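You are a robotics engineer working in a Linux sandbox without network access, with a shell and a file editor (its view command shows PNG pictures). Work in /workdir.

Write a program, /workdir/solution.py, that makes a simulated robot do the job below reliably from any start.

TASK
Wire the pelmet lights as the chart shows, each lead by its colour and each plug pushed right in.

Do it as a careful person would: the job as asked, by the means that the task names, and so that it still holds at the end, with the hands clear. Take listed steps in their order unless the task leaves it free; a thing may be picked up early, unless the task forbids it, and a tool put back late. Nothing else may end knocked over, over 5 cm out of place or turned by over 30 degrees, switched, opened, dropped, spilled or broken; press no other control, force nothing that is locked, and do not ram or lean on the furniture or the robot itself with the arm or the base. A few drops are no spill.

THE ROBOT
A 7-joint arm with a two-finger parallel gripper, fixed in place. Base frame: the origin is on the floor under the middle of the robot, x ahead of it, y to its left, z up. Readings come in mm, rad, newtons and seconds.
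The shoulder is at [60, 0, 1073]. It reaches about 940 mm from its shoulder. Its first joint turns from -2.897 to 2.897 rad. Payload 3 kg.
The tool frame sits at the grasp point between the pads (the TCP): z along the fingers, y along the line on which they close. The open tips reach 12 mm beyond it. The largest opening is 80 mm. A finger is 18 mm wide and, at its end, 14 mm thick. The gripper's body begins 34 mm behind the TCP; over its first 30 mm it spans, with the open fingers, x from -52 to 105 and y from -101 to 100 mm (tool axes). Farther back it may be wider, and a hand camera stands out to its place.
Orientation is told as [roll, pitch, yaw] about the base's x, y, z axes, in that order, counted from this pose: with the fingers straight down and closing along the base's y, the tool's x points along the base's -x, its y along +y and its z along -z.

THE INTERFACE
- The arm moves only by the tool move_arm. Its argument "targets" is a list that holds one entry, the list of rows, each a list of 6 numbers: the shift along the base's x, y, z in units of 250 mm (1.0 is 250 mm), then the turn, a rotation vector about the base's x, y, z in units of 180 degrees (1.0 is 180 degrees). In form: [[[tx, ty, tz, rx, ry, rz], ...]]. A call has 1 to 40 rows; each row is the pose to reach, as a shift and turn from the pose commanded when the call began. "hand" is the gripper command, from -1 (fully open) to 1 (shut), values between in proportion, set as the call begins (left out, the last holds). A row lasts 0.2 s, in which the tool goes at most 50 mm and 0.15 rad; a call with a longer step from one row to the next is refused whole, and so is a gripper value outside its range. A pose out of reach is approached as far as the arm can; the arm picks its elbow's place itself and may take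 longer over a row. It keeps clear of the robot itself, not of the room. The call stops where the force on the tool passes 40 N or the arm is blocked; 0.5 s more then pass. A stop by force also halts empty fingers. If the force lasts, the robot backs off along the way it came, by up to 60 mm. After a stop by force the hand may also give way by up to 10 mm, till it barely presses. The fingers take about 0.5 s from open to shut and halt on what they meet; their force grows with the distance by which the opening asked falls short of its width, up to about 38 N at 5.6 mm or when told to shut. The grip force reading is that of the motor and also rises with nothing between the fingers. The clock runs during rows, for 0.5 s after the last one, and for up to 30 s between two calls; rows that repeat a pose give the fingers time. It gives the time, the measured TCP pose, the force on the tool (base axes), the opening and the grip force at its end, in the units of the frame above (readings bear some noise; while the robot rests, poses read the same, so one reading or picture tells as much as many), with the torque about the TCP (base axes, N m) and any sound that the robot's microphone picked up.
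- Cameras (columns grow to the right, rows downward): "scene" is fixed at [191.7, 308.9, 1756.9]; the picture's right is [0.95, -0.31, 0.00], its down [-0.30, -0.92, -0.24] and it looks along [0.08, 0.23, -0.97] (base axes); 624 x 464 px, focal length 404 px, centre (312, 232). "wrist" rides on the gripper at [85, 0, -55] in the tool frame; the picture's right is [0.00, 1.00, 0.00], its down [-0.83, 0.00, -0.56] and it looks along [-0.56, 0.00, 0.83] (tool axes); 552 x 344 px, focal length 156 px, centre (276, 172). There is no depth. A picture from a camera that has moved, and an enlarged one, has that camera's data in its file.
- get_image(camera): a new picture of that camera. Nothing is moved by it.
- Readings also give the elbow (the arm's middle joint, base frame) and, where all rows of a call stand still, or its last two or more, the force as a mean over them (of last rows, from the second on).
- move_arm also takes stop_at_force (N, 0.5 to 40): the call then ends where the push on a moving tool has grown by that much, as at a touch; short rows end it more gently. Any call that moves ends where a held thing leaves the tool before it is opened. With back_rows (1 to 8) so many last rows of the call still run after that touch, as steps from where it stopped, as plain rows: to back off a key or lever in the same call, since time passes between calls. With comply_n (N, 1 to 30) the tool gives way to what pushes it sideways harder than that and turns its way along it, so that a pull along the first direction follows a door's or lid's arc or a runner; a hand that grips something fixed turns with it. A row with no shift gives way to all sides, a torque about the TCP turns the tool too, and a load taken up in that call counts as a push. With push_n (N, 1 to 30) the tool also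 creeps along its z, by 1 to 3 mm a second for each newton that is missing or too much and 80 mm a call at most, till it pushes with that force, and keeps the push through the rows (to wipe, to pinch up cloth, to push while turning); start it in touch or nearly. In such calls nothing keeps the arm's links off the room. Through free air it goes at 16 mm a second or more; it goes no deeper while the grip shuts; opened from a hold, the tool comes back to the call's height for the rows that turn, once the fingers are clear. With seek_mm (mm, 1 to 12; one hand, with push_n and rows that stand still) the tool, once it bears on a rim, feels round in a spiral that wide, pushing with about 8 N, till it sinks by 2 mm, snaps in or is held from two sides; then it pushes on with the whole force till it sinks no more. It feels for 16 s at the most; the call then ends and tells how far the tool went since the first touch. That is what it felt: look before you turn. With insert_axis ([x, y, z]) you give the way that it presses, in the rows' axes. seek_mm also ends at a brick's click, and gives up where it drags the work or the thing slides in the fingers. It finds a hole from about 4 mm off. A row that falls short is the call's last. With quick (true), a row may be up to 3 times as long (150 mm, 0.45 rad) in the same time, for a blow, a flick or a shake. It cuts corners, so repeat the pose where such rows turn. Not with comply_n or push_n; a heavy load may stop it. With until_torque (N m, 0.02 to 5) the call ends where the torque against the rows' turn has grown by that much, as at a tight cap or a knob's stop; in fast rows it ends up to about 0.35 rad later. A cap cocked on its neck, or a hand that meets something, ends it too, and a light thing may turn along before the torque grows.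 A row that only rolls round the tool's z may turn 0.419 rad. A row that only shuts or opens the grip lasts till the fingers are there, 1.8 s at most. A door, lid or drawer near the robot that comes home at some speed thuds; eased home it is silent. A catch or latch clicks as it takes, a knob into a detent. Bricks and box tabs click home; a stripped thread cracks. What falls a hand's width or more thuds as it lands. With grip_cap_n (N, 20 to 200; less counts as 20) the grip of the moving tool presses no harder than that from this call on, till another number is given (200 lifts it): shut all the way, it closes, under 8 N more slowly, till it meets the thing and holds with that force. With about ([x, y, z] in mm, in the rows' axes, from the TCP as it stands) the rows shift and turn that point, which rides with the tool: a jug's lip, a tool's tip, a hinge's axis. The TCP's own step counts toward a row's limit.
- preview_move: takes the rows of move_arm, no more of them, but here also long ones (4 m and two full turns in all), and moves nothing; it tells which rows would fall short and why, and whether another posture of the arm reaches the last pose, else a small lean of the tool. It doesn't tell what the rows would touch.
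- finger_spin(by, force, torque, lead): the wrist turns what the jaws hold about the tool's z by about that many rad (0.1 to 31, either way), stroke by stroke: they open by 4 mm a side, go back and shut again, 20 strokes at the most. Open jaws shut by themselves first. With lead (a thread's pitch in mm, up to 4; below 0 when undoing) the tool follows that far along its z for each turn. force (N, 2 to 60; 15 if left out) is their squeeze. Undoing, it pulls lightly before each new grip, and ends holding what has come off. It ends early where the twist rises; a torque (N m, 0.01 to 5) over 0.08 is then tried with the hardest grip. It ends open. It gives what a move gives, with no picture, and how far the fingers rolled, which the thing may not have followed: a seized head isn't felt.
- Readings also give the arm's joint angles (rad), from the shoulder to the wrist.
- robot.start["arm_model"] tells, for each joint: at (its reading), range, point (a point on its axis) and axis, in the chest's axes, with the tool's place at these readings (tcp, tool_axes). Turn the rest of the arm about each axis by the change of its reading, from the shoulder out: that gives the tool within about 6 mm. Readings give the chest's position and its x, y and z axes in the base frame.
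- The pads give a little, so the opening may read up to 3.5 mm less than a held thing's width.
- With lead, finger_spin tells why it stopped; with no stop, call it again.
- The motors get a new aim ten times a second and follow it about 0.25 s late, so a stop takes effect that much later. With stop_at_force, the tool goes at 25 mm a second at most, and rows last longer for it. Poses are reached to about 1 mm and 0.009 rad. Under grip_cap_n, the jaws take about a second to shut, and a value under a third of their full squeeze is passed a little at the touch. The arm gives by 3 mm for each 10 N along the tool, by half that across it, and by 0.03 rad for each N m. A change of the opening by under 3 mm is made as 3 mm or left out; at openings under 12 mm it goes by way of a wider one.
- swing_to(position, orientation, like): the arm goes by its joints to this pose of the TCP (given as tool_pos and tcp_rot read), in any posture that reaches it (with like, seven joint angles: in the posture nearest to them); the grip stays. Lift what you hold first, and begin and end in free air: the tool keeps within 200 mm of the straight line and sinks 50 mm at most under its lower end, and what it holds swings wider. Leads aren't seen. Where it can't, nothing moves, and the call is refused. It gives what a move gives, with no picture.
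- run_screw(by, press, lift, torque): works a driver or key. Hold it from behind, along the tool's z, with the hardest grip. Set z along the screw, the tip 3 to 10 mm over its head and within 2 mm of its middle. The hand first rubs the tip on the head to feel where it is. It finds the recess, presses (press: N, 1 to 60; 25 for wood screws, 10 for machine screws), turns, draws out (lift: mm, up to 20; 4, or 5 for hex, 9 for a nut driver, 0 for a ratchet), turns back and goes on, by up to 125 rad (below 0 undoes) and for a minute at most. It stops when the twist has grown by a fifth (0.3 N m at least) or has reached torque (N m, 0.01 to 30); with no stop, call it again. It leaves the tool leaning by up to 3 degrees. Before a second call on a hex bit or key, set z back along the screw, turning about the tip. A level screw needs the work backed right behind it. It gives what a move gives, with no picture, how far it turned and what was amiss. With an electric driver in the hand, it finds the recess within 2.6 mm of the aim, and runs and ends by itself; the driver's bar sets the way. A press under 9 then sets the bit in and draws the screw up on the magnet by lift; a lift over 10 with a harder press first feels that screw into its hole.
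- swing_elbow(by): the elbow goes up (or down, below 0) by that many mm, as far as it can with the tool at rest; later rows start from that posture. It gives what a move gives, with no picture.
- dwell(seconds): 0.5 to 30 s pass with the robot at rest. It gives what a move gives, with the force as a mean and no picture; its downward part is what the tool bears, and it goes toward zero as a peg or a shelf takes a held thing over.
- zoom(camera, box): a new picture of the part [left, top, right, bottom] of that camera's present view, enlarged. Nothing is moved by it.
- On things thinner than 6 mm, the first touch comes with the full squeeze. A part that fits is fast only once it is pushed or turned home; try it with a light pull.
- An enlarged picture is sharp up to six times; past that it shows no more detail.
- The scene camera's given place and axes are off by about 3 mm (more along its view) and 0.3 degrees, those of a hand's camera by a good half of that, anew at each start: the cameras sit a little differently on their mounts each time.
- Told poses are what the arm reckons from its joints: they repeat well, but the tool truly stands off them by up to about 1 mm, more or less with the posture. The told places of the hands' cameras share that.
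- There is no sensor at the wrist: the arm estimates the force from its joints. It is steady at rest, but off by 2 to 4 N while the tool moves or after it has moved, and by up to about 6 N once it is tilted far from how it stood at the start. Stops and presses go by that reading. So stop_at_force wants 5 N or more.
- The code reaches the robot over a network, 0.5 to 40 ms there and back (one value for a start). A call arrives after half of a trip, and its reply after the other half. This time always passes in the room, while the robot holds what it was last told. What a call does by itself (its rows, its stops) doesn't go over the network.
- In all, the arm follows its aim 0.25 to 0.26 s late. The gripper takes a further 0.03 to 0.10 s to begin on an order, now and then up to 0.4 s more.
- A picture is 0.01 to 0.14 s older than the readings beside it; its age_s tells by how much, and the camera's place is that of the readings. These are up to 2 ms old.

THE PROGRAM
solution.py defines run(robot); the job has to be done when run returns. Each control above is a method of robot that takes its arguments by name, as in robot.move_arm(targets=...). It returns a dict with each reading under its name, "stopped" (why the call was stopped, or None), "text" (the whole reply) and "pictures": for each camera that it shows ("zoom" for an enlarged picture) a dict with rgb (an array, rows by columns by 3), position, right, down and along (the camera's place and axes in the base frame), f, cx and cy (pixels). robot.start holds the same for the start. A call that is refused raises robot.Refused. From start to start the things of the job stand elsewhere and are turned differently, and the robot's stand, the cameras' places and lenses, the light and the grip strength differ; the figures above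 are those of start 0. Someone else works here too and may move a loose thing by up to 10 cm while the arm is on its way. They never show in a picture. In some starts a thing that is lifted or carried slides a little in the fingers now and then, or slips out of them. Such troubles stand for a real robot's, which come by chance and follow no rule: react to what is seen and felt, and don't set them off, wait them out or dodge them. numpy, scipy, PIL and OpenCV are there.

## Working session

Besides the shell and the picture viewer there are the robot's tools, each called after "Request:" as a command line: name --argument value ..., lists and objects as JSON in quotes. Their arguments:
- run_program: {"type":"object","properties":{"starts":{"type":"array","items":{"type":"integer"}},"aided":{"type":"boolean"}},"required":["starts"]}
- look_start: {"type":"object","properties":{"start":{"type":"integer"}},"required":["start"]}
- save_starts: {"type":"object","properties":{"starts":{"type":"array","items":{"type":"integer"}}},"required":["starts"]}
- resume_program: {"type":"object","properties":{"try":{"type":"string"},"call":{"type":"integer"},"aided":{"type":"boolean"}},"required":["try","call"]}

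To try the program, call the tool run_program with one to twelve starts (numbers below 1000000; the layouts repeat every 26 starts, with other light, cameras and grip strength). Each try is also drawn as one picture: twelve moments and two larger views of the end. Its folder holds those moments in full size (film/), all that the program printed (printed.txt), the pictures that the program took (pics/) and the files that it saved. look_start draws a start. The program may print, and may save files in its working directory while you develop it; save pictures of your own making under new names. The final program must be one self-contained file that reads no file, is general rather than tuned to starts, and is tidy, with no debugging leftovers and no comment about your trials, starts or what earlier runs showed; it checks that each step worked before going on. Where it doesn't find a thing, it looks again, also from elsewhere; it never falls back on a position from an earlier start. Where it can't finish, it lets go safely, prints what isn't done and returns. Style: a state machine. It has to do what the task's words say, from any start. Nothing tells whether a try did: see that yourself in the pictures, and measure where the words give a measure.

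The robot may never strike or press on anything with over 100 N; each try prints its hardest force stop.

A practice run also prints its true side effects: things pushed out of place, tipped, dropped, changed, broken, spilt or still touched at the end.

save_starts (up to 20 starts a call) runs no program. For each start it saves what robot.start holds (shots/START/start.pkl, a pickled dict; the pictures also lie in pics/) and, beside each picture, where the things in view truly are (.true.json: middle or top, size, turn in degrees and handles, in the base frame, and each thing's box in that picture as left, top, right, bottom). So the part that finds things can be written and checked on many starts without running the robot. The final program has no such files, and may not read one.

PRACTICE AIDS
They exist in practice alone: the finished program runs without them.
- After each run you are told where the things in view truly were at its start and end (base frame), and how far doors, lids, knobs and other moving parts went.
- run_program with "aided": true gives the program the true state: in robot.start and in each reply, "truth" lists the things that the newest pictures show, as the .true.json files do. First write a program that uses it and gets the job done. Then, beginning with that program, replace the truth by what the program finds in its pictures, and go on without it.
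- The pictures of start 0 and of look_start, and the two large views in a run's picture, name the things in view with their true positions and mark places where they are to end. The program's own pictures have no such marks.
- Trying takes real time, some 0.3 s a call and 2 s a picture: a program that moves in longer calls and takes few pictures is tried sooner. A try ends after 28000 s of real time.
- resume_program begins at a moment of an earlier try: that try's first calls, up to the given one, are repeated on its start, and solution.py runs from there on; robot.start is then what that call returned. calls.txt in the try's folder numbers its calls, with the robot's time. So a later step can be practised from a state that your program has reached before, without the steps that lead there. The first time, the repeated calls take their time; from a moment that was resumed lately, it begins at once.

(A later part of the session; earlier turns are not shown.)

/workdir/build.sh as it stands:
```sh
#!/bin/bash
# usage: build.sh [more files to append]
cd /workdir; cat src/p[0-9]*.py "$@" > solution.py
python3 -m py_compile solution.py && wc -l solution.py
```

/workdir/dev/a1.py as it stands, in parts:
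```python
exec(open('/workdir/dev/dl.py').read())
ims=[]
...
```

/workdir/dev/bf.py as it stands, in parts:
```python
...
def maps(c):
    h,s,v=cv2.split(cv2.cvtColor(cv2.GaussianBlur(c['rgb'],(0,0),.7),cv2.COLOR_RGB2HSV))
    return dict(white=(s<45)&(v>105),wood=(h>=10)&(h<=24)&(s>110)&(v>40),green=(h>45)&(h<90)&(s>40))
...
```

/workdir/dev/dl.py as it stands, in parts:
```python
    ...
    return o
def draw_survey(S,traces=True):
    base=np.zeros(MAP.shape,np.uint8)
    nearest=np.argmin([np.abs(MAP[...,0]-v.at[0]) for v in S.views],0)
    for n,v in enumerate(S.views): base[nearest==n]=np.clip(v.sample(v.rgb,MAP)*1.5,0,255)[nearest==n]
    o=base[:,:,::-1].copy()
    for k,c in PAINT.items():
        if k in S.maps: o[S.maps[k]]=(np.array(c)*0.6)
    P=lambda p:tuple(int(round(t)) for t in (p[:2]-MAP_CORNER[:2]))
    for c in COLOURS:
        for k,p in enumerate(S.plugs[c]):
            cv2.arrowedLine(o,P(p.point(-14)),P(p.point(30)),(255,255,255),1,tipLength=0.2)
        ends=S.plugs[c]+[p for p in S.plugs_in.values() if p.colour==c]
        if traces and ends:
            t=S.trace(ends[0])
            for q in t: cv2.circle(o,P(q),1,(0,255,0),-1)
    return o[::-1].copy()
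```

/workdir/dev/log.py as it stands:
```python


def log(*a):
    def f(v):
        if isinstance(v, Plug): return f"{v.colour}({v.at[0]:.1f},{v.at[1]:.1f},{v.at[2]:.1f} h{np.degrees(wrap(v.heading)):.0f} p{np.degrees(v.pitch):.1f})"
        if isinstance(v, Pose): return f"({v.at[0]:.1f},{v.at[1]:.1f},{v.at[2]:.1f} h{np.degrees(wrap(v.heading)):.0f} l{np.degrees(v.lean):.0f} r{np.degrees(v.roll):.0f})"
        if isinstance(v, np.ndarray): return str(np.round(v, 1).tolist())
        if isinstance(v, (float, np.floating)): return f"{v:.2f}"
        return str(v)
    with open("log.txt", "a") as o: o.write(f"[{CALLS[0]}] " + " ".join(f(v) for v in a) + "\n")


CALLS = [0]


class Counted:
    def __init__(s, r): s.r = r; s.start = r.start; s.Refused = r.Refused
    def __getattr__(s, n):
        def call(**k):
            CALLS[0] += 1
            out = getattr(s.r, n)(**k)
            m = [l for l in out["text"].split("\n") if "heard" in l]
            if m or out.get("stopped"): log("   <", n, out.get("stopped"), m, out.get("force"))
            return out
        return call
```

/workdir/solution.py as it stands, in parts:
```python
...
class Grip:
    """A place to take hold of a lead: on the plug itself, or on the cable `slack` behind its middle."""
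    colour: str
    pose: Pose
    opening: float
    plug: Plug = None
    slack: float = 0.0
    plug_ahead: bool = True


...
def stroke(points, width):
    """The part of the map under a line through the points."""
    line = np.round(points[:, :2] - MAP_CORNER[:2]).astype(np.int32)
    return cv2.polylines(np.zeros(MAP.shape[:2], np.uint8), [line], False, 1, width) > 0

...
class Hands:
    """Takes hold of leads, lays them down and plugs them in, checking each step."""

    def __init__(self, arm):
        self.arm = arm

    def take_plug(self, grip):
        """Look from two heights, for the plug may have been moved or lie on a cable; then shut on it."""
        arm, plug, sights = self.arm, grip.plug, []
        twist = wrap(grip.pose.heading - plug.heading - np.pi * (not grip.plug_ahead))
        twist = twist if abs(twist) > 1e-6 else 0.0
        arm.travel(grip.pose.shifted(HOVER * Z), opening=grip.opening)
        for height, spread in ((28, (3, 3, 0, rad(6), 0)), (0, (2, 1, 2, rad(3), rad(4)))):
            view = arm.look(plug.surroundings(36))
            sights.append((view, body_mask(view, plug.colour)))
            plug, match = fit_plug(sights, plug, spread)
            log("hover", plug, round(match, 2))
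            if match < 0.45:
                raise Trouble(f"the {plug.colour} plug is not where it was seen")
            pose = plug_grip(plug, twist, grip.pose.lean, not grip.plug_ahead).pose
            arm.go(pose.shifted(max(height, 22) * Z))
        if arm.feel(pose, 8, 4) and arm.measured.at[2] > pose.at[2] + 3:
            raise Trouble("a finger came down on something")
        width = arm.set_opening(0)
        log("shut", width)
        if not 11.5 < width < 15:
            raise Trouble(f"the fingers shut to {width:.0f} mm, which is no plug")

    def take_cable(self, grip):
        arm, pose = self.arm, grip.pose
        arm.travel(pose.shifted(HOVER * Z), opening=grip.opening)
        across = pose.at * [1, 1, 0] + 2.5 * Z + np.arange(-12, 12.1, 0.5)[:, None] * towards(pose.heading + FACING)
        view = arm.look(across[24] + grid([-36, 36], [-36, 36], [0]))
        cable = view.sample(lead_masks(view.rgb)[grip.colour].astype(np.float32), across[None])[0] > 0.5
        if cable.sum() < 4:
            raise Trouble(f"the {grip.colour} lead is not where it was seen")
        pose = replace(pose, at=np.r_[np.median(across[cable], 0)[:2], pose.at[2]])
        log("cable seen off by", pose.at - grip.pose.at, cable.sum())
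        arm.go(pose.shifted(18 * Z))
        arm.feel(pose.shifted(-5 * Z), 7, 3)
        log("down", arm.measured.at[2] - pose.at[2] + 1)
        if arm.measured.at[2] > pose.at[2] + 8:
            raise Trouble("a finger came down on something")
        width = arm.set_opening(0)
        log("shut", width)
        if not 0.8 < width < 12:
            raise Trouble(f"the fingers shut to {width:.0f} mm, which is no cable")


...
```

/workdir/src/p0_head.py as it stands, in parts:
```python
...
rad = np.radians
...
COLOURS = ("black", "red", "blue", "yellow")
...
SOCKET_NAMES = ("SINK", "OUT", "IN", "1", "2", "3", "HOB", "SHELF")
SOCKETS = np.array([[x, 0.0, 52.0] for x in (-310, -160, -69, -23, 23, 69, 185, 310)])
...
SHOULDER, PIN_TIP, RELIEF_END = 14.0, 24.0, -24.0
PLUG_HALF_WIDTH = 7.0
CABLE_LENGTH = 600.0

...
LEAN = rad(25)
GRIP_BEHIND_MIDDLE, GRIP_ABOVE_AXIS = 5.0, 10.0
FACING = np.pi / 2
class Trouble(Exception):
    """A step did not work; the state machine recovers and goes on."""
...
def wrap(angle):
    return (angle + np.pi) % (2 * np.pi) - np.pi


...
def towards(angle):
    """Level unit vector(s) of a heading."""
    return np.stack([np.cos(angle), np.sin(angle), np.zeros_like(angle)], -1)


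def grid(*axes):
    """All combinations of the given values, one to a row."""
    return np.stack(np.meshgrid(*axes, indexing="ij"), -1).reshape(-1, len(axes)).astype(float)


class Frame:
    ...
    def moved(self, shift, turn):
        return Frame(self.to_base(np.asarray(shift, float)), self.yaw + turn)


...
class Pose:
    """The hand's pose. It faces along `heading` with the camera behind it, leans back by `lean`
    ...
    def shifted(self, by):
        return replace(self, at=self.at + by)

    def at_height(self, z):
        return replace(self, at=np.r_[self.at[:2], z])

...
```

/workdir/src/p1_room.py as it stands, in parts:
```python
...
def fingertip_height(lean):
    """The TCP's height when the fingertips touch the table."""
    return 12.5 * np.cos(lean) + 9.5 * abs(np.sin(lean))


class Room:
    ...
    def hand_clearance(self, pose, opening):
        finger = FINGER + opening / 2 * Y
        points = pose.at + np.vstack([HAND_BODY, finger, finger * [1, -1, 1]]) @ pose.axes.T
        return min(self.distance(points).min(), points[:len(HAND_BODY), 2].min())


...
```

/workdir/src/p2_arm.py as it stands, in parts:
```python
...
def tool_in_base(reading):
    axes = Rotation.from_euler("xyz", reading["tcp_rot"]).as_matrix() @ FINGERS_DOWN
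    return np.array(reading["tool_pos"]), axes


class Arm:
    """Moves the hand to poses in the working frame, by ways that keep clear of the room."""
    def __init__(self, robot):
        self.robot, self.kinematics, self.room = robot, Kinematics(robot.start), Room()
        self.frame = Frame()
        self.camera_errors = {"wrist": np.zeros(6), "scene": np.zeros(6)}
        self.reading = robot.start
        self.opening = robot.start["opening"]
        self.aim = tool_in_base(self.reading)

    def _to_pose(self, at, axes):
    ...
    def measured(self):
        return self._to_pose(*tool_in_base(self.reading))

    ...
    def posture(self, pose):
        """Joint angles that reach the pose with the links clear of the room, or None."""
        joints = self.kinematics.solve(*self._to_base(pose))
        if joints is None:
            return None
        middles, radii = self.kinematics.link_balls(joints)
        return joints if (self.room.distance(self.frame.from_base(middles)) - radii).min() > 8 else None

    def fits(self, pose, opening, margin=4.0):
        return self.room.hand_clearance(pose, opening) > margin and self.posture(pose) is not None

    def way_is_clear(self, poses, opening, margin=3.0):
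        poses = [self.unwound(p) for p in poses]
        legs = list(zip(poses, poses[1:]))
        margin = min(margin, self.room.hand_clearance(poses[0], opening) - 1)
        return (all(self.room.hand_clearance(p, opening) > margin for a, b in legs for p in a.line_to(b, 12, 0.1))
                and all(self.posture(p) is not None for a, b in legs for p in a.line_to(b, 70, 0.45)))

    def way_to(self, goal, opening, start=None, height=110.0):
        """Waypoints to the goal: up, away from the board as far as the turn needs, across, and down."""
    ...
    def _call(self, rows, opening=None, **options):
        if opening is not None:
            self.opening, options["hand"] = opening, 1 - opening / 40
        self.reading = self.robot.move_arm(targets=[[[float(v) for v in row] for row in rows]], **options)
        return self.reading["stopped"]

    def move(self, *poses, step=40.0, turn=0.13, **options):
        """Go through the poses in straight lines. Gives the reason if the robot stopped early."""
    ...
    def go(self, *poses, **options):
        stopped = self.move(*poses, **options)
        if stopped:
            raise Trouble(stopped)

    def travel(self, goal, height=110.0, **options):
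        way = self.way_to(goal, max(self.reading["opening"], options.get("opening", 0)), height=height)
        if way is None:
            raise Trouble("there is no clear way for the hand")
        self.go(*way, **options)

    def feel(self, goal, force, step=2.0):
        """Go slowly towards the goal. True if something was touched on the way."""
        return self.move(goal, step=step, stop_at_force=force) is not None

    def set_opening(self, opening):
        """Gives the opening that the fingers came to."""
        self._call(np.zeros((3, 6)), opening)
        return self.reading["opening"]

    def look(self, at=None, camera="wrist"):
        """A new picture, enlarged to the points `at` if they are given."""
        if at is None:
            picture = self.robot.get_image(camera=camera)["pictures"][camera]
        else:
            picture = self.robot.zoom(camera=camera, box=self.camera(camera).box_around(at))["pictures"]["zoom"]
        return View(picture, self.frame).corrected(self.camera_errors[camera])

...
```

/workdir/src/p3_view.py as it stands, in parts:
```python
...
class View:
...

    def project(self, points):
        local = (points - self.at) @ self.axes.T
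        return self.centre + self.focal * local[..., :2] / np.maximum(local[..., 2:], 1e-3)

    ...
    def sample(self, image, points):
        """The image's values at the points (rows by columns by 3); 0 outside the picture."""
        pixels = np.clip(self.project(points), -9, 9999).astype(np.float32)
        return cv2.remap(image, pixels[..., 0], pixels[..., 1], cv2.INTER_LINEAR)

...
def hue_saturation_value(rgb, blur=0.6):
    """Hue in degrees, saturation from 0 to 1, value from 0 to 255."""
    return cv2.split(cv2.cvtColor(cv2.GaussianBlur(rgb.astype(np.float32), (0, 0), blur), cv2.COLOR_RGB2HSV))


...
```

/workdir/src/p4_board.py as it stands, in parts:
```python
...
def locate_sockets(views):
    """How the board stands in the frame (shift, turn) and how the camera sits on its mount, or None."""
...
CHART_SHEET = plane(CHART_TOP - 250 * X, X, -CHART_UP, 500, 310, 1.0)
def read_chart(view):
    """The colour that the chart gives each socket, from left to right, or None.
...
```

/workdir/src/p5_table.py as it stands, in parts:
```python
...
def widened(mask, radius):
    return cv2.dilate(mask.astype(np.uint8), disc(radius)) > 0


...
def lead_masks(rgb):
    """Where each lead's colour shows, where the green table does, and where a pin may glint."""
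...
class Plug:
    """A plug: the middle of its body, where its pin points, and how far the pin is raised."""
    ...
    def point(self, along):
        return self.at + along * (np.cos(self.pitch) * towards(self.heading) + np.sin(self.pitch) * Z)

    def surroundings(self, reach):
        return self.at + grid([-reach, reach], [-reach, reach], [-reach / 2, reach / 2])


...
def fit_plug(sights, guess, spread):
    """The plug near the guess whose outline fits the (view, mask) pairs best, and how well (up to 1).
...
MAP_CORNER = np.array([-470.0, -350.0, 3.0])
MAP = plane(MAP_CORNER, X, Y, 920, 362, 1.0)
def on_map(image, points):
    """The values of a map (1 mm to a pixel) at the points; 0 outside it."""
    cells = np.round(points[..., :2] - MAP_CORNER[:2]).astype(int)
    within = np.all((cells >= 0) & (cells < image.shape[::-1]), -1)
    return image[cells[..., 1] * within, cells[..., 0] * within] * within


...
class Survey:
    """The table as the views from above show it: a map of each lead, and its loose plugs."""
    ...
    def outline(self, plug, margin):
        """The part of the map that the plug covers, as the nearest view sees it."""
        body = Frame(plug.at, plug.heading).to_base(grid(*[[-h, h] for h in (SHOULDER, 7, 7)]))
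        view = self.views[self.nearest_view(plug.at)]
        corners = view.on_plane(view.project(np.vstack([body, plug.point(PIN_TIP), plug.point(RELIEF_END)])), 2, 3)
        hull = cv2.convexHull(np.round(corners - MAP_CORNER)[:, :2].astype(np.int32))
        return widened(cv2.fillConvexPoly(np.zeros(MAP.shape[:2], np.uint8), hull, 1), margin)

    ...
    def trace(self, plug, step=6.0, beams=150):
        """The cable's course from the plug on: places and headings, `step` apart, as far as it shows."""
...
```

```bash
cd /workdir && cat runs/011_start4/log.txt | cut -c1-260; ls runs/011_start4/film | head -20
```

```text
[12] FRAME [323.89692248801794, 633.8981154220587, 740.0211480543762, 0.0007506965714812151]
[12] CAM [2.0331286610755606, -0.2529465729970053, -0.8914470179402336, 0.0014933643834130889, 0.0017587035982995292, 0.0012388232387451356]
[18] survey black(117.2,-109.7,7.0 h-147 p0.0) black(95.6,-68.6,7.0 h-156 p0.0) red(-61.0,-166.9,7.0 h-27 p0.0) red(-81.7,-208.4,7.0 h-27 p0.0) blue(103.3,-163.8,7.0 h169 p0.0) blue(97.3,-208.7,7.0 h171 p0.0) yellow(-85.6,-107.0,7.0 h-39 p0.0) yellow(-56.9,-70
[18] grip (143.4,-218.5,13.5 h165 l0 r0) 48 False
[20] cable seen off by [0.1, 0.5, 0.0] 9
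[22]    < move_arm stopped in row 9: the force on the tool changed by as much as was asked; the commanded pose now lies on the row's line, as far along as the tool got [] [-0.8, 1.1, 1.6]
[22] down 0.08
[23] shut 2.00
[25] truth (142.9,-217.5,52.6 h165 l0 r0) [97.9, -206.0, 42.0] [105.0, -164.0, 7.0]
[26] 2.00
[28] truth (142.9,-217.5,110.6 h165 l0 r0) [97.9, -206.0, 100.0] [105.0, -164.0, 7.0]
[29] 2.00
[31] truth (142.9,-217.5,14.6 h165 l0 r0) [97.9, -206.0, 7.0] [105.0, -164.0, 7.0]
[38] survey black(117.1,-110.0,7.0 h-150 p0.0) black(97.6,-67.9,7.0 h-150 p0.0) red(-61.1,-167.2,7.0 h-27 p0.0) red(-81.9,-208.8,7.0 h-26 p0.0) blue(104.1,-163.5,7.0 h160 p0.0) blue(96.2,-204.5,7.0 h159 p0.0) yellow(-85.6,-107.2,7.0 h-38 p0.0) yellow(-56.8,-70
[38] grip (-157.3,-169.9,13.5 h-20 l0 r0) 84 False
[40] cable seen off by [-0.3, -0.9, 0.0] 9
[42]    < move_arm stopped in row 9: the force on the tool changed by as much as was asked; the commanded pose now lies on the row's line, as far along as the tool got [] [-0.4, 2.0, 1.4]
[42] down 0.28
[43] shut 2.00
[45] truth (-157.2,-170.7,52.8 h-20 l-0 r0) [-85.0, -203.8, 14.0] [-60.0, -167.9, 7.0]
[46] 2.00
[48] truth (-157.2,-170.7,146.8 h-20 l-0 r0) [-101.0, -194.8, 84.0] [-60.0, -167.9, 7.0]
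[49] 2.00
[51] truth (-157.2,-170.7,14.8 h-20 l-0 r0) [-77.0, -199.8, 7.0] [-60.0, -167.9, 7.0]
[58] survey black(117.6,-109.7,7.0 h-158 p0.0) black(96.9,-67.9,7.0 h-148 p0.0) red(-61.6,-167.0,7.0 h-21 p0.0) red(-77.6,-199.6,7.0 h-19 p0.0) blue(103.8,-163.6,7.0 h158 p0.0) blue(95.5,-204.0,7.0 h159 p0.0) yellow(-85.8,-106.9,7.0 h-39 p0.0) yellow(-57.0,-70
[58] grip (237.2,-270.9,13.5 h147 l0 r0) 156 False
[60] cable seen off by [-0.8, -1.3, 0.0] 9
[62]    < move_arm stopped in row 9: the force on the tool changed by as much as was asked; the commanded pose now lies on the row's line, as far along as the tool got [] [-1.7, -0.4, 2.6]
[62] down -0.22
[63] shut 2.40
[65] truth (236.6,-272.8,52.3 h147 l0 r0) [105.0, -164.0, 7.0]
[66] 2.40
[68] truth (236.6,-272.8,218.3 h147 l0 r0) [177.9, -235.0, 81.0] [109.0, -157.0, 8.0]
[69] 2.40
[71] truth (236.6,-272.8,14.3 h147 l0 r0) [105.0, -188.0, 7.0] [110.0, -158.0, 7.0]
[78] survey black(117.2,-109.5,7.0 h-151 p0.0) black(97.5,-67.4,7.0 h-148 p0.0) red(-61.2,-167.4,7.0 h-19 p0.0) red(-77.8,-199.6,7.0 h-18 p0.0) blue(107.9,-156.8,7.0 h141 p0.0) blue(101.3,-186.4,7.0 h151 p0.0) yellow(-85.8,-106.9,7.0 h-38 p0.0) yellow(-56.6,-7
00_0s.png
01_12s.png
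02_30s.png
03_41s.png
04_43s.png
05_56s.png
06_67s.png
07_72s.png
08_83s.png
09_95s.png
10_101s.png
11_112s.png
```

View /workdir/runs/011_start4/film.png

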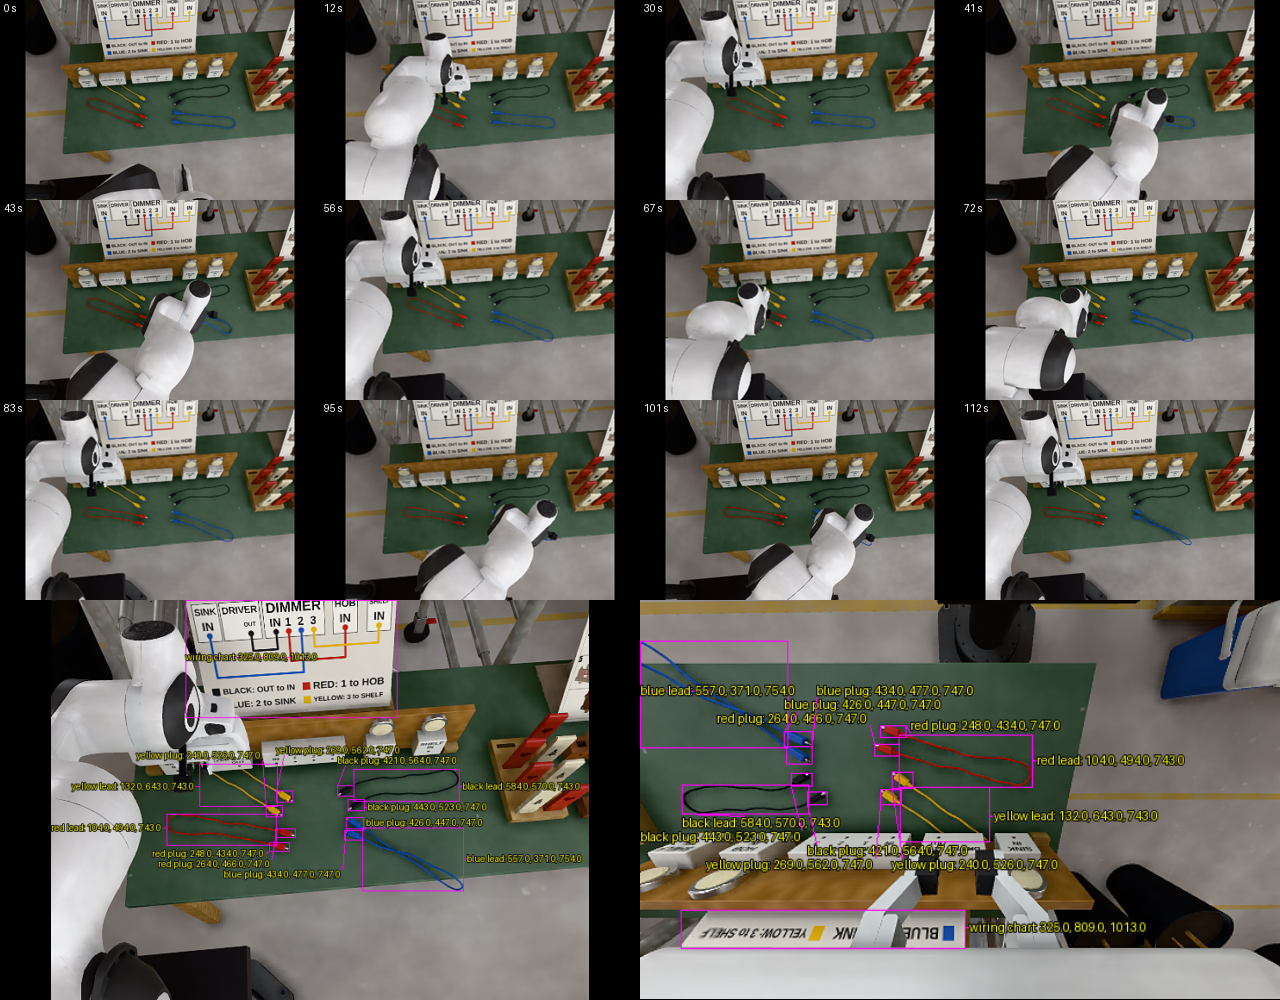

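```bash
cd /workdir && grep -n -i -B3 -A12 "snap" runs/008_start4/printed.txt | cut -c1-420 | head -60
```

```text
47-the tool went since the first touch: [-0.3, 4.7, 0.0]
48-chest position: [-0.1, 0.3, 1073.2]
49-chest axes: [[1.0, 0.0001, 0.0], [-0.0001, 1.0, 0.0], [0.0, 0.0, 1.0]]
50:heard: snap
51-stopped in row 3: it sank and bears again, or is held from two sides; the commanded pose is now the measured one
52-go [347.8 617.3 800.5] -> [348.1 618.1 800.4] f [ 0.2  1.4 -0.2] open 28.2 q [ 1.037  0.716  0.141  1.902  0.613  0.155 -1.033] stop None
53-time: 30.5
54-tool_pos: [348.1, 618.1, 800.4]
55-tcp_rot: [-0.002, -0.438, 1.571]
56-force: [0.2, 1.4, -0.2]
57-mean force: [0.15, 1.4, -0.01]
58-torque: [-0.16, 0.02, -0.02]
59-opening: 28.2
60-grip_force: 0.1
61-joint angles: [1.037, 0.716, 0.141, 1.902, 0.613, 0.155, -1.033]
62-elbow: [187.1, 238.0, 1258.0]
```

```bash
cd /workdir && python3 - <<'E'
s=open('src/p3_view.py').read()
s=s.replace('''    def project(self, points):''','''    def told_in(self, origin, axes):
        """The same picture, told in a frame with this origin and these axes."""
        view = copy(self)
        view.at, view.axes = (self.at - origin) @ axes, self.axes @ axes
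        return view

    def project(self, points):''')
open('src/p3_view.py','w').write(s)
s=open('src/p2_arm.py').read()
s=s.replace('''    def set_opening(self''','''    def push(self, force, seek=None):
        """Push towards the board, feeling round for the hole if `seek` is given. True if a plug snapped in."""
        search = {"seek_mm": seek} if seek else {}
        self._call(np.zeros((3 if seek else 12, 6)), push_n=force, insert_axis=self.frame.axes[:, 1].tolist(), **search)
        self.settle()
        return self.snapped

    @property
    def snapped(self):
        return "snap" in self.reading["text"]

    def settle(self):
        """Take the measured pose as the commanded one."""
        self.aim = tool_in_base(self.reading)

    def set_opening(self''')
s=s.replace('''                self.aim = tool_in_base(self.reading)
                return stopped''','''                self.settle()
                return stopped''')
open('src/p2_arm.py','w').write(s)
s=open('src/p0_head.py').read()
s=s.replace('CABLE_LENGTH = 600.0','CABLE_LENGTH = 555.0')
open('src/p0_head.py','w').write(s)
E
cat > src/p6_plan.py <<'E'

# ------------------------------------------------------------------------------- choosing a grip

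HOVER = 70.0
STIFF_LENGTH = 66.0  # held this near its plug, a cable carries the plug without sagging much


@dataclass(frozen=True, eq=False)
class Grip:
    """A place to take hold of a lead: on the plug itself, or on the cable `slack` behind its middle.

    The hand faces the way the plug points, or with `reverse` the other way, and is turned from that
    by `twist`. The fingers turn the lead by that much as they shut.
    """
    colour: str
    pose: Pose
    opening: float
    plug: Plug
    slack: float
    twist: float
    reverse: bool

    @property
    def to_plug(self):
        return self.pose.heading + np.pi * self.reverse


def plug_grip(plug, twist=0.0, lean=LEAN, reverse=False):
    heading = plug.heading + twist + np.pi * reverse
    at = plug.at - GRIP_BEHIND_MIDDLE * lean / LEAN * towards(heading)
    at[2] = max(plug.at[2] - PLUG_HALF_WIDTH, 0) + fingertip_height(lean) + 1.7
    return Grip(plug.colour, Pose(at, heading, lean), 24 + 28 * abs(np.sin(twist)), plug, 0.0, twist, reverse)


def cable_grip(plug, place, slack, twist, lean, reverse):
    """`place` holds a point of the cable and the heading in which it leads away from the plug."""
    heading = place[3] + np.pi + twist + np.pi * reverse
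    at = np.r_[place[:2], fingertip_height(lean) + 1]
    opening = 12 + (4.5 + 18 * abs(np.sin(twist))) / np.cos(twist)
    return Grip(plug.colour, Pose(at, heading, lean), opening, plug, slack, twist, reverse)


def socket_pose(k, lean, roll, gap, tip=None):
    """The hand's pose with the pin's tip `gap` before the socket; `tip` is told in the tool's axes."""
    pose = Pose(np.zeros(3), FACING, lean, roll)
    if tip is None:
        tip = np.array([GRIP_BEHIND_MIDDLE + PIN_TIP, 0, -GRIP_ABOVE_AXIS]) @ Pose(0, 0.0, lean).axes
    return pose.shifted(SOCKETS[k] - gap * Y - pose.axes @ tip)


def distance_to(mask):
    return cv2.distanceTransform((~mask).astype(np.uint8), cv2.DIST_L2, 5)


def stroke(points, width):
    """The part of the map under a line through the points."""
    line = np.round(points[:, :2] - MAP_CORNER[:2]).astype(np.int32)
    return cv2.polylines(np.zeros(MAP.shape[:2], np.uint8), [line], False, 1, width) > 0


def patches(at, heading, along, across):
    """For each place and heading, a patch of points (places by points by 3)."""
    offsets = grid(along, across)
    return (at[:, None] + offsets[:, :1] * towards(heading)[:, None]
            + offsets[:, 1:] * towards(heading + FACING)[:, None])


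class Planner:
    """Weighs the ways to take hold of a lead in a survey, and where to bring it."""

    def __init__(self, arm, survey, tried):
        self.arm, self.survey, self.tried = arm, survey, tried
        self.leads = np.any([survey.maps[colour] for colour in COLOURS], 0)

    def _used(self, at, heading):
        """How often the hand was near these poses already, to no good."""
        return sum((np.linalg.norm((at - p.at)[..., :2], axis=-1) < 20) & (np.abs(wrap(heading - p.heading)) < 0.4)
                   for p in self.tried)

    def _crowding(self, grip, room):
        """0 where the fingers have ample room, above 1 where they would meet something."""
        wide = grip.opening / 2 + 15
        zone = patches(grip.pose.at[None], np.array([grip.pose.heading]),
                       np.linspace(-10, 10, 8) + 8 * np.sin(grip.pose.lean), np.linspace(-wide, wide, 25))
        nearness = 1 - on_map(1 - np.minimum(room / 5, 1), zone)
        return 1 - nearness.min() + 20 * np.mean(nearness == 0)

    def _workable(self, grip):
        arm = self.arm
        return arm.fits(grip.pose, grip.opening, 5) and arm.way_to(grip.pose, grip.opening) is not None

    def socket_roll(self, k, lean):
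        """The least roll with which the hand reaches the socket, or None."""
        for roll in rad([0, 7, -7, 14, -14, 20, -20, 26, -26]):
            if all(self.arm.fits(socket_pose(k, lean, roll, gap).shifted(up * Z), 26, 0) for gap, up in
                   ((-10, 0), (14, 0), (14, 50))) and self.arm.posture(socket_pose(k, lean, roll, -20)) is not None:
                return roll
        return None

    def plug_grips(self, plug, twists, leans, ways):
        room = distance_to(self.leads & ~self.survey.outline(plug, 3) & ~stroke(self.survey.trace(plug)[:3], 10))
        grips = [plug_grip(plug, twist, lean, reverse) for twist in twists for lean in leans for reverse in ways]
        return [(self._crowding(grip, room) + abs(grip.twist) + 0.7 * self._used(grip.pose.at, grip.pose.heading), grip)
                for grip in grips]

    def grip_to_plug_in(self, plug, limit):
        """The best grip from which the plug can be plugged in and its cost, or None."""
        grips = self.plug_grips(plug, rad([0, 12, -12, 24, -24, 33, -33]), [LEAN], [False])
        return next(((cost, grip) for cost, grip in sorted(grips, key=lambda g: g[0])
                     if cost < limit and self._workable(grip)), None)

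    def grips_to_move(self, plug, course):
        """Grips near the plug that the hand can make, the best first. `course` is the cable from the plug on."""
        leans = rad([0, 25, -25])
        grips = [] if plug.at is None else self.plug_grips(plug, rad([0, 18, -18, 35, -35]), leans, [False, True])
        for n in range(1, len(course), 2):
            place, slack = course[n, :4], course[n, 4]
            if slack > 420 or not on_map(widened(self.survey.maps[plug.colour], 1), place):
                continue
            own = stroke(course[max(n - 6, 0):n + 7], 11)
            room = distance_to(self.leads & ~own)
            for twist, lean, reverse in grid(rad([0, 20, -20, 38, -38, 55, -55]), leans, [0, 1]):
                grip = cable_grip(plug, place, slack, twist, lean, bool(reverse))
                cost = (0.3 + slack / 120 + 0.6 * (slack > STIFF_LENGTH) + twist ** 2 + 0.2 * abs(lean)
                        + 0.7 * self._used(grip.pose.at, grip.pose.heading) + self._crowding(grip, room))
                grips.append((cost + 0.3 * (np.sin(grip.to_plug) > np.sin(grip.to_plug - twist) + 0.1), grip))
        return (grip for _, grip in sorted(grips, key=lambda g: g[0]) if self._workable(grip))

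    def way_to_lay(self, grip, course):
        """Waypoints that bring the held lead's plug to where it is easy to take, or None."""
        stiff = grip.slack <= STIFF_LENGTH
        if stiff:
            spots = grid(np.arange(-320, 361, 20), np.arange(-270, -89, 20), [7], rad(np.arange(0, 360, 20)))
            plugs, headings = spots[:, :3], spots[:, 3]
            hands = plugs - grip.slack * towards(headings)
            effort = 0.35 * np.abs(wrap(headings - grip.to_plug + grip.twist))
        else:
            hands = grid(np.arange(-400, 401, 20), np.arange(-300, -119, 20), [7])
            line = course[0, :3] * [1, 1, 0] + 7 * Z - hands
            headings = np.arctan2(line[:, 1], line[:, 0])
            plugs = hands + grip.slack * towards(headings)
            pull = np.linalg.norm(line, axis=1) - grip.slack
            effort = np.clip(1 - pull / 70, 0, None) + 2 * np.clip(1 - np.sin(headings), 0, None) * (course[0, 1] > -60)
        moving = stroke(course[course[:, 4] < grip.slack + 160], 24)
        if grip.plug.at is not None:
            moving |= self.survey.outline(grip.plug, 4)
        near = 1 - np.minimum(distance_to(self.leads & ~moving) / 25, 1)
        crowd = on_map(near, patches(plugs, headings, np.linspace(-25, 30, 6), np.linspace(-30, 30, 7)))
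        under = on_map(near, patches(hands, headings, [-10, 10], np.linspace(-25, 25, 6)))
        rim = np.minimum(on_map(self.survey.edge_distance, plugs) - 45, on_map(self.survey.edge_distance, hands) - 12)
        costs = (1.5 * crowd.max(1) + 3 * crowd.mean(1) + under.mean(1) + np.clip(-rim / 15, 0, None) + effort
                 + np.linalg.norm(hands - grip.pose.at, axis=1) / 350 + 0.5 * self._used(plugs, headings))
        for seated in self.survey.plugs_in.values():
            if seated.colour == grip.colour:
                costs[np.linalg.norm(hands - seated.at, axis=1) > CABLE_LENGTH - grip.slack - 40] = np.inf
        checked = 0
        for n in np.argsort(costs)[:1500]:
            laid = [plug_grip(Plug(grip.colour, plugs[n], headings[n] + off)) for off in rad([0, -12, 12])]
            if not np.isfinite(costs[n]) or checked > 12:
                break
            if stiff and not (all(self.arm.room.hand_clearance(g.pose, 30) > 18 for g in laid) and all(
                    self.arm.posture(g.pose.shifted(up * Z)) is not None for g in laid for up in (0, HOVER))):
                continue
            way = self._carrying_way(grip, course, hands[n], headings[n])
            checked += 1
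            if way:
                log("lay", "stiff" if stiff else "draw", Plug(grip.colour, plugs[n], headings[n]), costs[n])
                return way
        return None

    def _carrying_way(self, grip, course, at, to_plug):
        """Out from under the modules at first, then over the other leads and down, drawing the plug straight."""
        start, lean = grip.pose, grip.pose.lean
        plug_y = start.at[1] + grip.slack * np.sin(grip.to_plug) if grip.slack <= STIFF_LENGTH else -100
        out = start.shifted(np.array([0, -np.clip(plug_y + 45, 5, 90), 7]))
        end = Pose(np.r_[at[:2], start.at[2] + 1], to_plug + np.pi * grip.reverse, lean)
        for end in (end, replace(end, lean=0.0)) if grip.slack else (end,):
            before = end.shifted(20 * towards(to_plug) + 14 * Z)
            way = self.arm.way_to(before, 15, start=out, height=75)
            if way and self.arm.way_is_clear([start, out], 15) and self.arm.way_is_clear(
                    [before, end, end.shifted(HOVER * Z)], 26):
                return [out, *way, end]
        return None
E
cat > src/p7_hands.py <<'E'

# ------------------------------------------------------------------------------------ the handwork

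STANDOFF = 12.0
HOME = SHOULDER - PIN_TIP


def seated_plug(k, colour):
    return Plug(colour, SOCKETS[k] - SHOULDER * Y, FACING)


def mask_before_module(view, colour):
    """Where a plug of the colour shows against a white module."""
    if colour != "black":
        return lead_masks(view.rgb)[colour]
    value = hue_saturation_value(view.rgb)[2]
    return value < 0.3 * np.percentile(value, 85)


class Hands:
    """Takes hold of leads, lays them down and plugs them in, checking each step."""

    def __init__(self, arm):
        self.arm = arm

    def take(self, grip):
        """Gives how far the hand stands from where the grip was planned."""
        self.arm.travel(grip.pose.shifted(HOVER * Z), opening=grip.opening)
        return (self._take_cable if grip.slack else self._take_plug)(grip) - grip.pose.at

    def _take_plug(self, grip):
        """Look from two heights, for the plug may have been moved or lie on a cable; then shut on it."""
        arm, plug, sights = self.arm, grip.plug, []
        for spread in ((3, 3, 0, rad(6), 0), (2, 1, 2, rad(3), rad(4))):
            view = arm.look(plug.surroundings(36))
            sights.append((view, lead_masks(view.rgb)[plug.colour]))
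            plug, match = fit_plug(sights, plug, spread)
            log("hover", plug, match)
            pose = plug_grip(plug, grip.twist, grip.pose.lean, grip.reverse).pose
            if match < 0.45 or not arm.fits(pose, grip.opening, 1):
                raise Trouble(f"the {plug.colour} plug is not where it was seen")
            arm.go(pose.shifted(24 * Z))
        if arm.feel(pose, 8, 4) and arm.measured.at[2] > pose.at[2] + 3:
            raise Trouble("a finger came down on something")
        width = arm.set_opening(0)
        log("shut", width)
        if not 11.5 < width < 15:
            raise Trouble(f"the fingers shut to {width:.0f} mm, which is no plug")
        return pose.at

    def _take_cable(self, grip):
        """Look once more, go down till the fingertips touch the table, and shut."""
        arm, pose = self.arm, grip.pose
        spot = np.r_[pose.at[:2], 2.5]
        across = spot + np.arange(-10, 10.1, 0.5)[:, None] * towards(pose.heading + FACING - grip.twist)
        view = arm.look(spot + grid([-36, 36], [-36, 36], [0]))
        cable = view.sample(lead_masks(view.rgb)[grip.colour].astype(np.float32), across[None])[0] > 0.5
        if cable.sum() < 4:
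            raise Trouble(f"the {grip.colour} lead is not where it was seen")
        pose = replace(pose, at=np.r_[np.median(across[cable], 0)[:2], pose.at[2]])
        if not arm.fits(pose, grip.opening, 1):
            raise Trouble(f"the {grip.colour} lead lies too near the board")
        arm.go(pose.shifted(18 * Z))
        arm.feel(pose.shifted(-5 * Z), 7, 3)
        log("cable off by", pose.at - grip.pose.at, "down", arm.measured.at[2] - pose.at[2] + 1)
        if arm.measured.at[2] > pose.at[2] + 8:
            raise Trouble("a finger came down on something")
        width = arm.set_opening(0)
        log("shut", width)
        if not 0.8 < width < 12:
            raise Trouble(f"the fingers shut to {width:.0f} mm, which is no cable")
        return pose.at

    def lay(self, way):
        arm = self.arm
        arm.go(*way[:-1], step=22)
        arm.feel(way[-1], 8, 4)
        log("laid", arm.reading["opening"])
        self.let_go()

    def let_go(self):
        """Open the fingers and draw them straight back."""
        arm = self.arm
        arm.set_opening(max(24, arm.reading["opening"]))
        pose = arm.pose
        back = -pose.axes[:, 2] if pose.lean > 0 and pose.at[2] > 40 else Z
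        arm.go(pose.shifted(35 * back), step=12)
        arm.settle()

    def _held_plug(self, grip):
        """How the plug sits in the fingers: its pin's tip in the tool's axes, and its pitch."""
        pose = self.arm.measured
        level = Pose(0, 0.0, grip.pose.lean).axes
        axes = pose.axes @ level.T
        plug = Plug(grip.colour, np.array([GRIP_BEHIND_MIDDLE, 0, -GRIP_ABOVE_AXIS]), 0.0)
        view = self.arm.look(pose.at + plug.surroundings(16) @ axes.T).told_in(pose.at, axes)
        sights = [(view, mask_before_module(view, grip.colour))]
        plug, match = fit_plug(sights, plug, (3, 1, 2, 0, rad(5)))
        log("held", plug, match, self.arm.reading["opening"])
        if match < 0.2 or self.arm.reading["opening"] < 11:
            raise Trouble(f"the {grip.colour} plug has slipped")
        return plug.point(PIN_TIP) @ level, plug.pitch

    def plug_in(self, grip, k, roll):
        arm, lean = self.arm, grip.pose.lean
        arm.go(arm.pose.shifted(8 * Z), arm.pose.shifted(22 * Z - 20 * towards(arm.pose.heading)), step=10)
        arm.travel(socket_pose(k, lean, roll, STANDOFF), step=25)
        tip, pitch = self._held_plug(grip)
        lean = np.clip(lean - pitch, rad(18), rad(31))
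        if abs(grip.pose.lean - pitch - lean) > rad(5):
            raise Trouble(f"the {grip.colour} plug sits askew in the fingers")
        arm.go(socket_pose(k, lean, roll, 6, tip), step=6)
        arm.feel(socket_pose(k, lean, roll, HOME - 3, tip), 8)
        gap = lambda: -(arm.measured.at + arm.measured.axes @ tip)[1]
        log("felt", gap())
        snapped = arm.snapped
        for force in (22, 30):
            if not snapped:
                snapped = arm.push(force, seek=4)
                log("pushed", force, gap(), snapped, arm.reading["force"], arm.measured.at + arm.measured.axes @ tip - SOCKETS[k])
        return snapped
E
cat > src/p8_job.py <<'E'

# ------------------------------------------------------------------------------- the state machine

class Job:
    """Each state is a method that does one step and gives the next state."""

    MOST_ROUNDS = 60

    def __init__(self, robot):
        self.arm = Arm(robot)
        self.hands = Hands(self.arm)
        self.plugs_in = self.arm.room.plugs_in
        self.chart = None
        self.rounds = 0
        self.tried = []
        self.moves = dict.fromkeys(COLOURS, 0)

    def run(self):
        state = self.find_board
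        while state:
            try:
                state = state()
            except Trouble as trouble:
                log("TROUBLE", trouble)
                state = self.recover

    def find_board(self):
        arm = self.arm
        frame, score = find_board(arm.look(camera="scene"))
        if score < 1.8:
            p = arm.pose
            bearing = arm.kinematics.bearing(p.at) + 0.8
            arm.go(p.at_height(1250), Pose(arm.kinematics.shoulder * [1, 1, 0] + 380 * towards(bearing) + 1250 * Z, p.heading + 0.8))
            frame, score = find_board(arm.look(camera="scene"))
        arm.frame = frame
        self.chart = read_chart(arm.look(CHART_SHEET[::100, ::124].reshape(-1, 3), "scene"))
        return self.measure_sockets

    def measure_sockets(self):
        arm, views = self.arm, []
        for x, y, z, turn, lean in ((-170, -130, 130, 0, 25), (-60, -150, 140, 55, 10), (-110, -120, 170, 0, -20),
                                    (110, -120, 170, 0, -20), (60, -150, 140, -55, 10), (170, -130, 130, 0, 25)):
            arm.travel(Pose(np.array([x, y, z], float), FACING + rad(turn), rad(lean)), height=140)
            views.append(arm.look())
        board, arm.camera_errors["wrist"] = locate_sockets(views)
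        arm.frame = arm.frame.moved(board[:3], board[3])
        log("FRAME", str([float(v) for v in (*arm.frame.origin, arm.frame.yaw)]))
        log("CAM", str(arm.camera_errors["wrist"].tolist()))
        log(self.chart)
        return self.survey

    def empty_sockets(self, colour):
        return [k for k, wanted in enumerate(self.chart) if wanted == colour and k not in self.plugs_in]

    def survey(self):
        arm, views = self.arm, []
        self.rounds += 1
        if self.rounds > self.MOST_ROUNDS:
            return None
        for x in np.array([200, 0, -200]) * np.sign(arm.pose.at[0] + 0.01):
            arm.travel(Pose(np.array([x, -122, 290.0]), FACING, rad(-15)))
            views.append(arm.look(grid([x - 260, x + 260], [-335, 20], [0])))
        self.table = Survey(views, self.plugs_in)
        log("SURVEY", self.rounds, *[p for c in COLOURS for p in self.table.plugs[c]])
        dump(self.table, self.rounds)
        return self.choose if len(self.plugs_in) < len(SOCKETS) else None

    def choose(self):
        table, planner = self.table, Planner(self.arm, self.table, self.tried)
        ready, hard = [], []
        for rank, colour in enumerate(("black", "yellow", "red", "blue")):
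            sockets = self.empty_sockets(colour)
            for plug in table.plugs[colour]:
                found = planner.grip_to_plug_in(plug, 1.2 + 0.4 * self.moves[colour])
                if found:
                    ready.append((rank - 4 * (len(sockets) == 1) + 0.3 * found[0], found[1]))
                else:
                    hard.append((plug.at[1] > -115, plug, table.course_from(plug)))
            if len(table.plugs[colour]) < len(sockets):
                course = table.course_from_hidden_plug(colour)
                if course is not None:
                    hard.append((True, Plug(colour, None, 0.0), course))
        hard.sort(key=lambda h: (not h[0], self.moves[h[1].colour] // 4, h[2][0, 1]))
        for urgent, plug, course in hard:
            if ready and not (urgent and self.moves[plug.colour] < 4):
                continue
            for _, grip in zip(range(6), planner.grips_to_move(plug, course)):
                self.way = planner.way_to_lay(grip, course)
                if self.way:
                    self.grip = grip
                    log("MOVE", grip.colour, grip.pose, "slack", grip.slack, "twist", np.degrees(grip.twist), grip.reverse)
                    return self.move_lead
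        for _, grip in sorted(ready, key=lambda r: r[0]):
            for k in sorted(self.empty_sockets(grip.colour), key=lambda k: -abs(SOCKETS[k, 0])):
                self.grip, self.socket, self.roll = grip, k, planner.socket_roll(k, grip.pose.lean)
                if self.roll is not None:
                    log("PLUG", grip.plug, "twist", np.degrees(grip.twist), "to", SOCKET_NAMES[k], np.degrees(self.roll))
                    return self.plug_in
        log("nothing to do")
        return None

    def move_lead(self):
        self.moves[self.grip.colour] += 1
        self.tried.append(self.grip.pose)
        off = self.hands.take(self.grip)
        self.hands.lay([self.way[0].shifted(off), *self.way[1:]])
        return self.survey

    def plug_in(self):
        self.tried.append(self.grip.pose)
        self.hands.take(self.grip)
        if self.hands.plug_in(self.grip, self.socket, self.roll):
            self.hands.let_go()
            self.plugs_in[self.socket] = seated_plug(self.socket, self.grip.colour)
            self.moves[self.grip.colour] = 0
            self.tried.clear()
            return self.survey
        raise Trouble("no snap")

    def recover(self):
        arm = self.arm
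        if arm.pose.at[2] > 40 and arm.opening == 0:
            arm.move(arm.pose.shifted(-25 * Y), step=8)
            arm.travel(Pose(np.r_[arm.pose.at[0], -150, 22], FACING, LEAN), step=25)
        self.hands.let_go()
        return self.survey


def run(robot):
    Job(Counted(robot)).run()
E
python3 - <<'E'
s=open('/workdir/src/p5_table.py').read()
s+='''
    def course_from(self, plug):
        """As `trace`, with each place's distance along the lead from the plug's middle."""
        path = self.trace(plug)
        return np.c_[path, -RELIEF_END + 6.0 * np.arange(len(path))]

    def course_from_hidden_plug(self, colour):
        """The course of a lead from where it goes out of sight, or None if no end of it shows."""
        ends = self.plugs[colour] + [plug for plug in self.plugs_in.values() if plug.colour == colour]
        if not ends:
            return None
        path = self.trace(ends[0])[::-1] + [0, 0, 0, np.pi]
        unseen = np.clip(CABLE_LENGTH - 6.0 * len(path), 0, 150)
        return np.c_[path, unseen - RELIEF_END + 6.0 * np.arange(len(path))][:-18 if not self.plugs[colour] else -3]
'''
open('/workdir/src/p5_table.py','w').write(s)
d=open('/workdir/dev/dl.py').read()
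i=d.index('def draw_survey')
open('/workdir/dev/log.py','a').write('\n\nPAINT={"black":(255,0,255),"red":(0,0,255),"blue":(255,128,0),"yellow":(0,255,255)}\n'+d[i:]+'''
def dump(S,n):
    import pickle
    cv2.imwrite(f"s{n:02d}.png",draw_survey(S))
''')
E
./build.sh dev/log.py
```

```text
1290 solution.py
```

Request:
run_program --starts '[0,13,24]'

```text
start 0: the program ran to its end; ended at 2246 s after 1028 calls; force stops 5, the hardest at 56 N; side effects: pl yellow lead is still touched; picture: runs/012_start0/film.png
truly, at the start (base frame, mm): black lead middle [561.0, 509.0, 743.0]; black plug middle [402.0, 521.0, 747.0], turned -76.0 degrees; black plug middle [412.0, 566.0, 747.0], turned 79.0 degrees; red lead middle [63.0, 521.0, 744.0]; red plug middle [187.0, 413.0, 747.0], turned 171.0 degrees; red plug middle [203.0, 457.0, 747.0], turned -40.0 degrees; blue lead middle [458.0, 397.0, 743.0]; blue plug middle [303.0, 363.0, 747.0], turned -95.0 degrees; blue plug middle [300.0, 409.0, 747.0], turned -80.0 degrees; yellow lead middle [169.0, 506.0, 743.0]; yellow plug middle [324.0, 538.0, 747.0], turned 108.0 degrees; yellow plug middle [310.0, 582.0, 747.0], turned 115.0 degrees
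truly, at the end (base frame, mm): black lead middle [417.0, 548.0, 860.0]; black plug middle [257.0, 619.0, 790.0], turned -163.0 degrees; black plug middle [403.0, 508.0, 762.0], turned -96.0 degrees; red lead middle [478.0, 533.0, 857.0]; red plug middle [348.0, 513.0, 748.0], turned -97.0 degrees; red plug middle [510.0, 619.0, 791.0], turned 180.0 degrees; blue lead middle [174.0, 481.0, 755.0]; blue plug middle [377.0, 533.0, 750.0], turned -126.0 degrees; blue plug middle [15.0, 619.0, 790.0], turned 57.0 degrees; yellow lead middle [508.0, 546.0, 923.0]; yellow plug middle [634.0, 619.0, 791.0], turned 51.0 degrees; yellow plug middle [474.0, 525.0, 815.0], turned -119.0 degrees; wiring chart middle [321.0, 805.0, 1013.0], turned -1.0 degrees; heart board middle [845.0, 525.0, 824.0], turned 0.0 degrees; heart board middle [845.0, 585.0, 824.0], turned 0.0 degrees; fir board middle [845.0, 465.0, 824.0], turned 0.0 degrees

start 13: the program ran to its end; ended at 826 s after 326 calls; force stops 2, the hardest at 57 N; side effects: pl blue lead a on the floor; picture: runs/012_start13/film.png
truly, at the start (base frame, mm): black lead middle [595.0, 549.0, 743.0]; black plug middle [438.0, 576.0, 747.0], turned -81.0 degrees; black plug middle [452.0, 619.0, 747.0], turned 74.0 degrees; red lead middle [126.0, 441.0, 743.0]; red plug middle [269.0, 372.0, 747.0], turned -5.0 degrees; red plug middle [284.0, 415.0, 747.0], turned -164.0 degrees; blue lead middle [580.0, 360.0, 742.0]; blue plug middle [434.0, 423.0, 747.0], turned 64.0 degrees; blue plug middle [458.0, 463.0, 747.0], turned 54.0 degrees; yellow lead middle [106.0, 535.0, 743.0]; yellow plug middle [265.0, 529.0, 747.0], turned -138.0 degrees; yellow plug middle [260.0, 574.0, 747.0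], turned 32.0 degrees
truly, at the end (base frame, mm): black lead middle [286.0, 525.0, 764.0]; black plug middle [165.0, 619.0, 790.0], turned 24.0 degrees; black plug middle [256.0, 620.0, 790.0], turned -8.0 degrees; red lead middle [406.0, 473.0, 760.0]; red plug middle [510.0, 620.0, 790.0], turned -134.0 degrees; red plug middle [301.0, 619.0, 790.0], turned 139.0 degrees; blue lead middle [117.0, 387.0, 13.0]; blue plug middle [133.0, 291.0, 7.0], turned 154.0 degrees; blue plug middle [60.0, 205.0, 53.0], turned -77.0 degrees; yellow lead middle [410.0, 579.0, 758.0]; yellow plug middle [394.0, 490.0, 749.0], turned -134.0 degrees; yellow plug middle [394.0, 619.0, 791.0], turned 81.0 degrees; wiring chart middle [318.0, 802.0, 1013.0], turned 0.0 degrees

start 24: the program did not end by itself; ended at 29423 s after 31828 calls; force stops 0; side effects: none; picture: runs/012_start24/film.png
truly, at the start (base frame, mm): black lead middle [795.0, 113.0, 743.0]; black plug middle [674.0, 216.0, 747.0], turned -111.0 degrees; black plug middle [708.0, 246.0, 747.0], turned 43.0 degrees; red lead middle [336.0, 438.0, 743.0]; red plug middle [381.0, 285.0, 747.0], turned 59.0 degrees; red plug middle [423.0, 305.0, 747.0], turned -133.0 degrees; blue lead middle [612.0, 38.0, 743.0]; blue plug middle [492.0, 142.0, 747.0], turned -148.0 degrees; blue plug middle [527.0, 173.0, 747.0], turned -134.0 degrees; yellow lead middle [370.0, 537.0, 744.0]; yellow plug middle [464.0, 422.0, 747.0], turned 130.0 degrees; yellow plug middle [503.0, 446.0, 747.0], turned 123.0 degrees
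truly, at the end (base frame, mm): black lead middle [483.0, 309.0, 768.0]; black plug middle [549.0, 398.0, 790.0], turned -42.0 degrees; black plug middle [484.0, 463.0, 790.0], turned 118.0 degrees; red lead middle [347.0, 444.0, 743.0]; red plug middle [421.0, 303.0, 747.0], turned 142.0 degrees; blue lead middle [612.0, 38.0, 743.0]; blue plug middle [527.0, 173.0, 747.0], turned 133.0 degrees; yellow lead middle [592.0, 131.0, 746.0]; yellow plug middle [728.0, 36.0, 747.0], turned -102.0 degrees; yellow plug middle [703.0, 140.0, 749.0], turned 37.0 degrees
```

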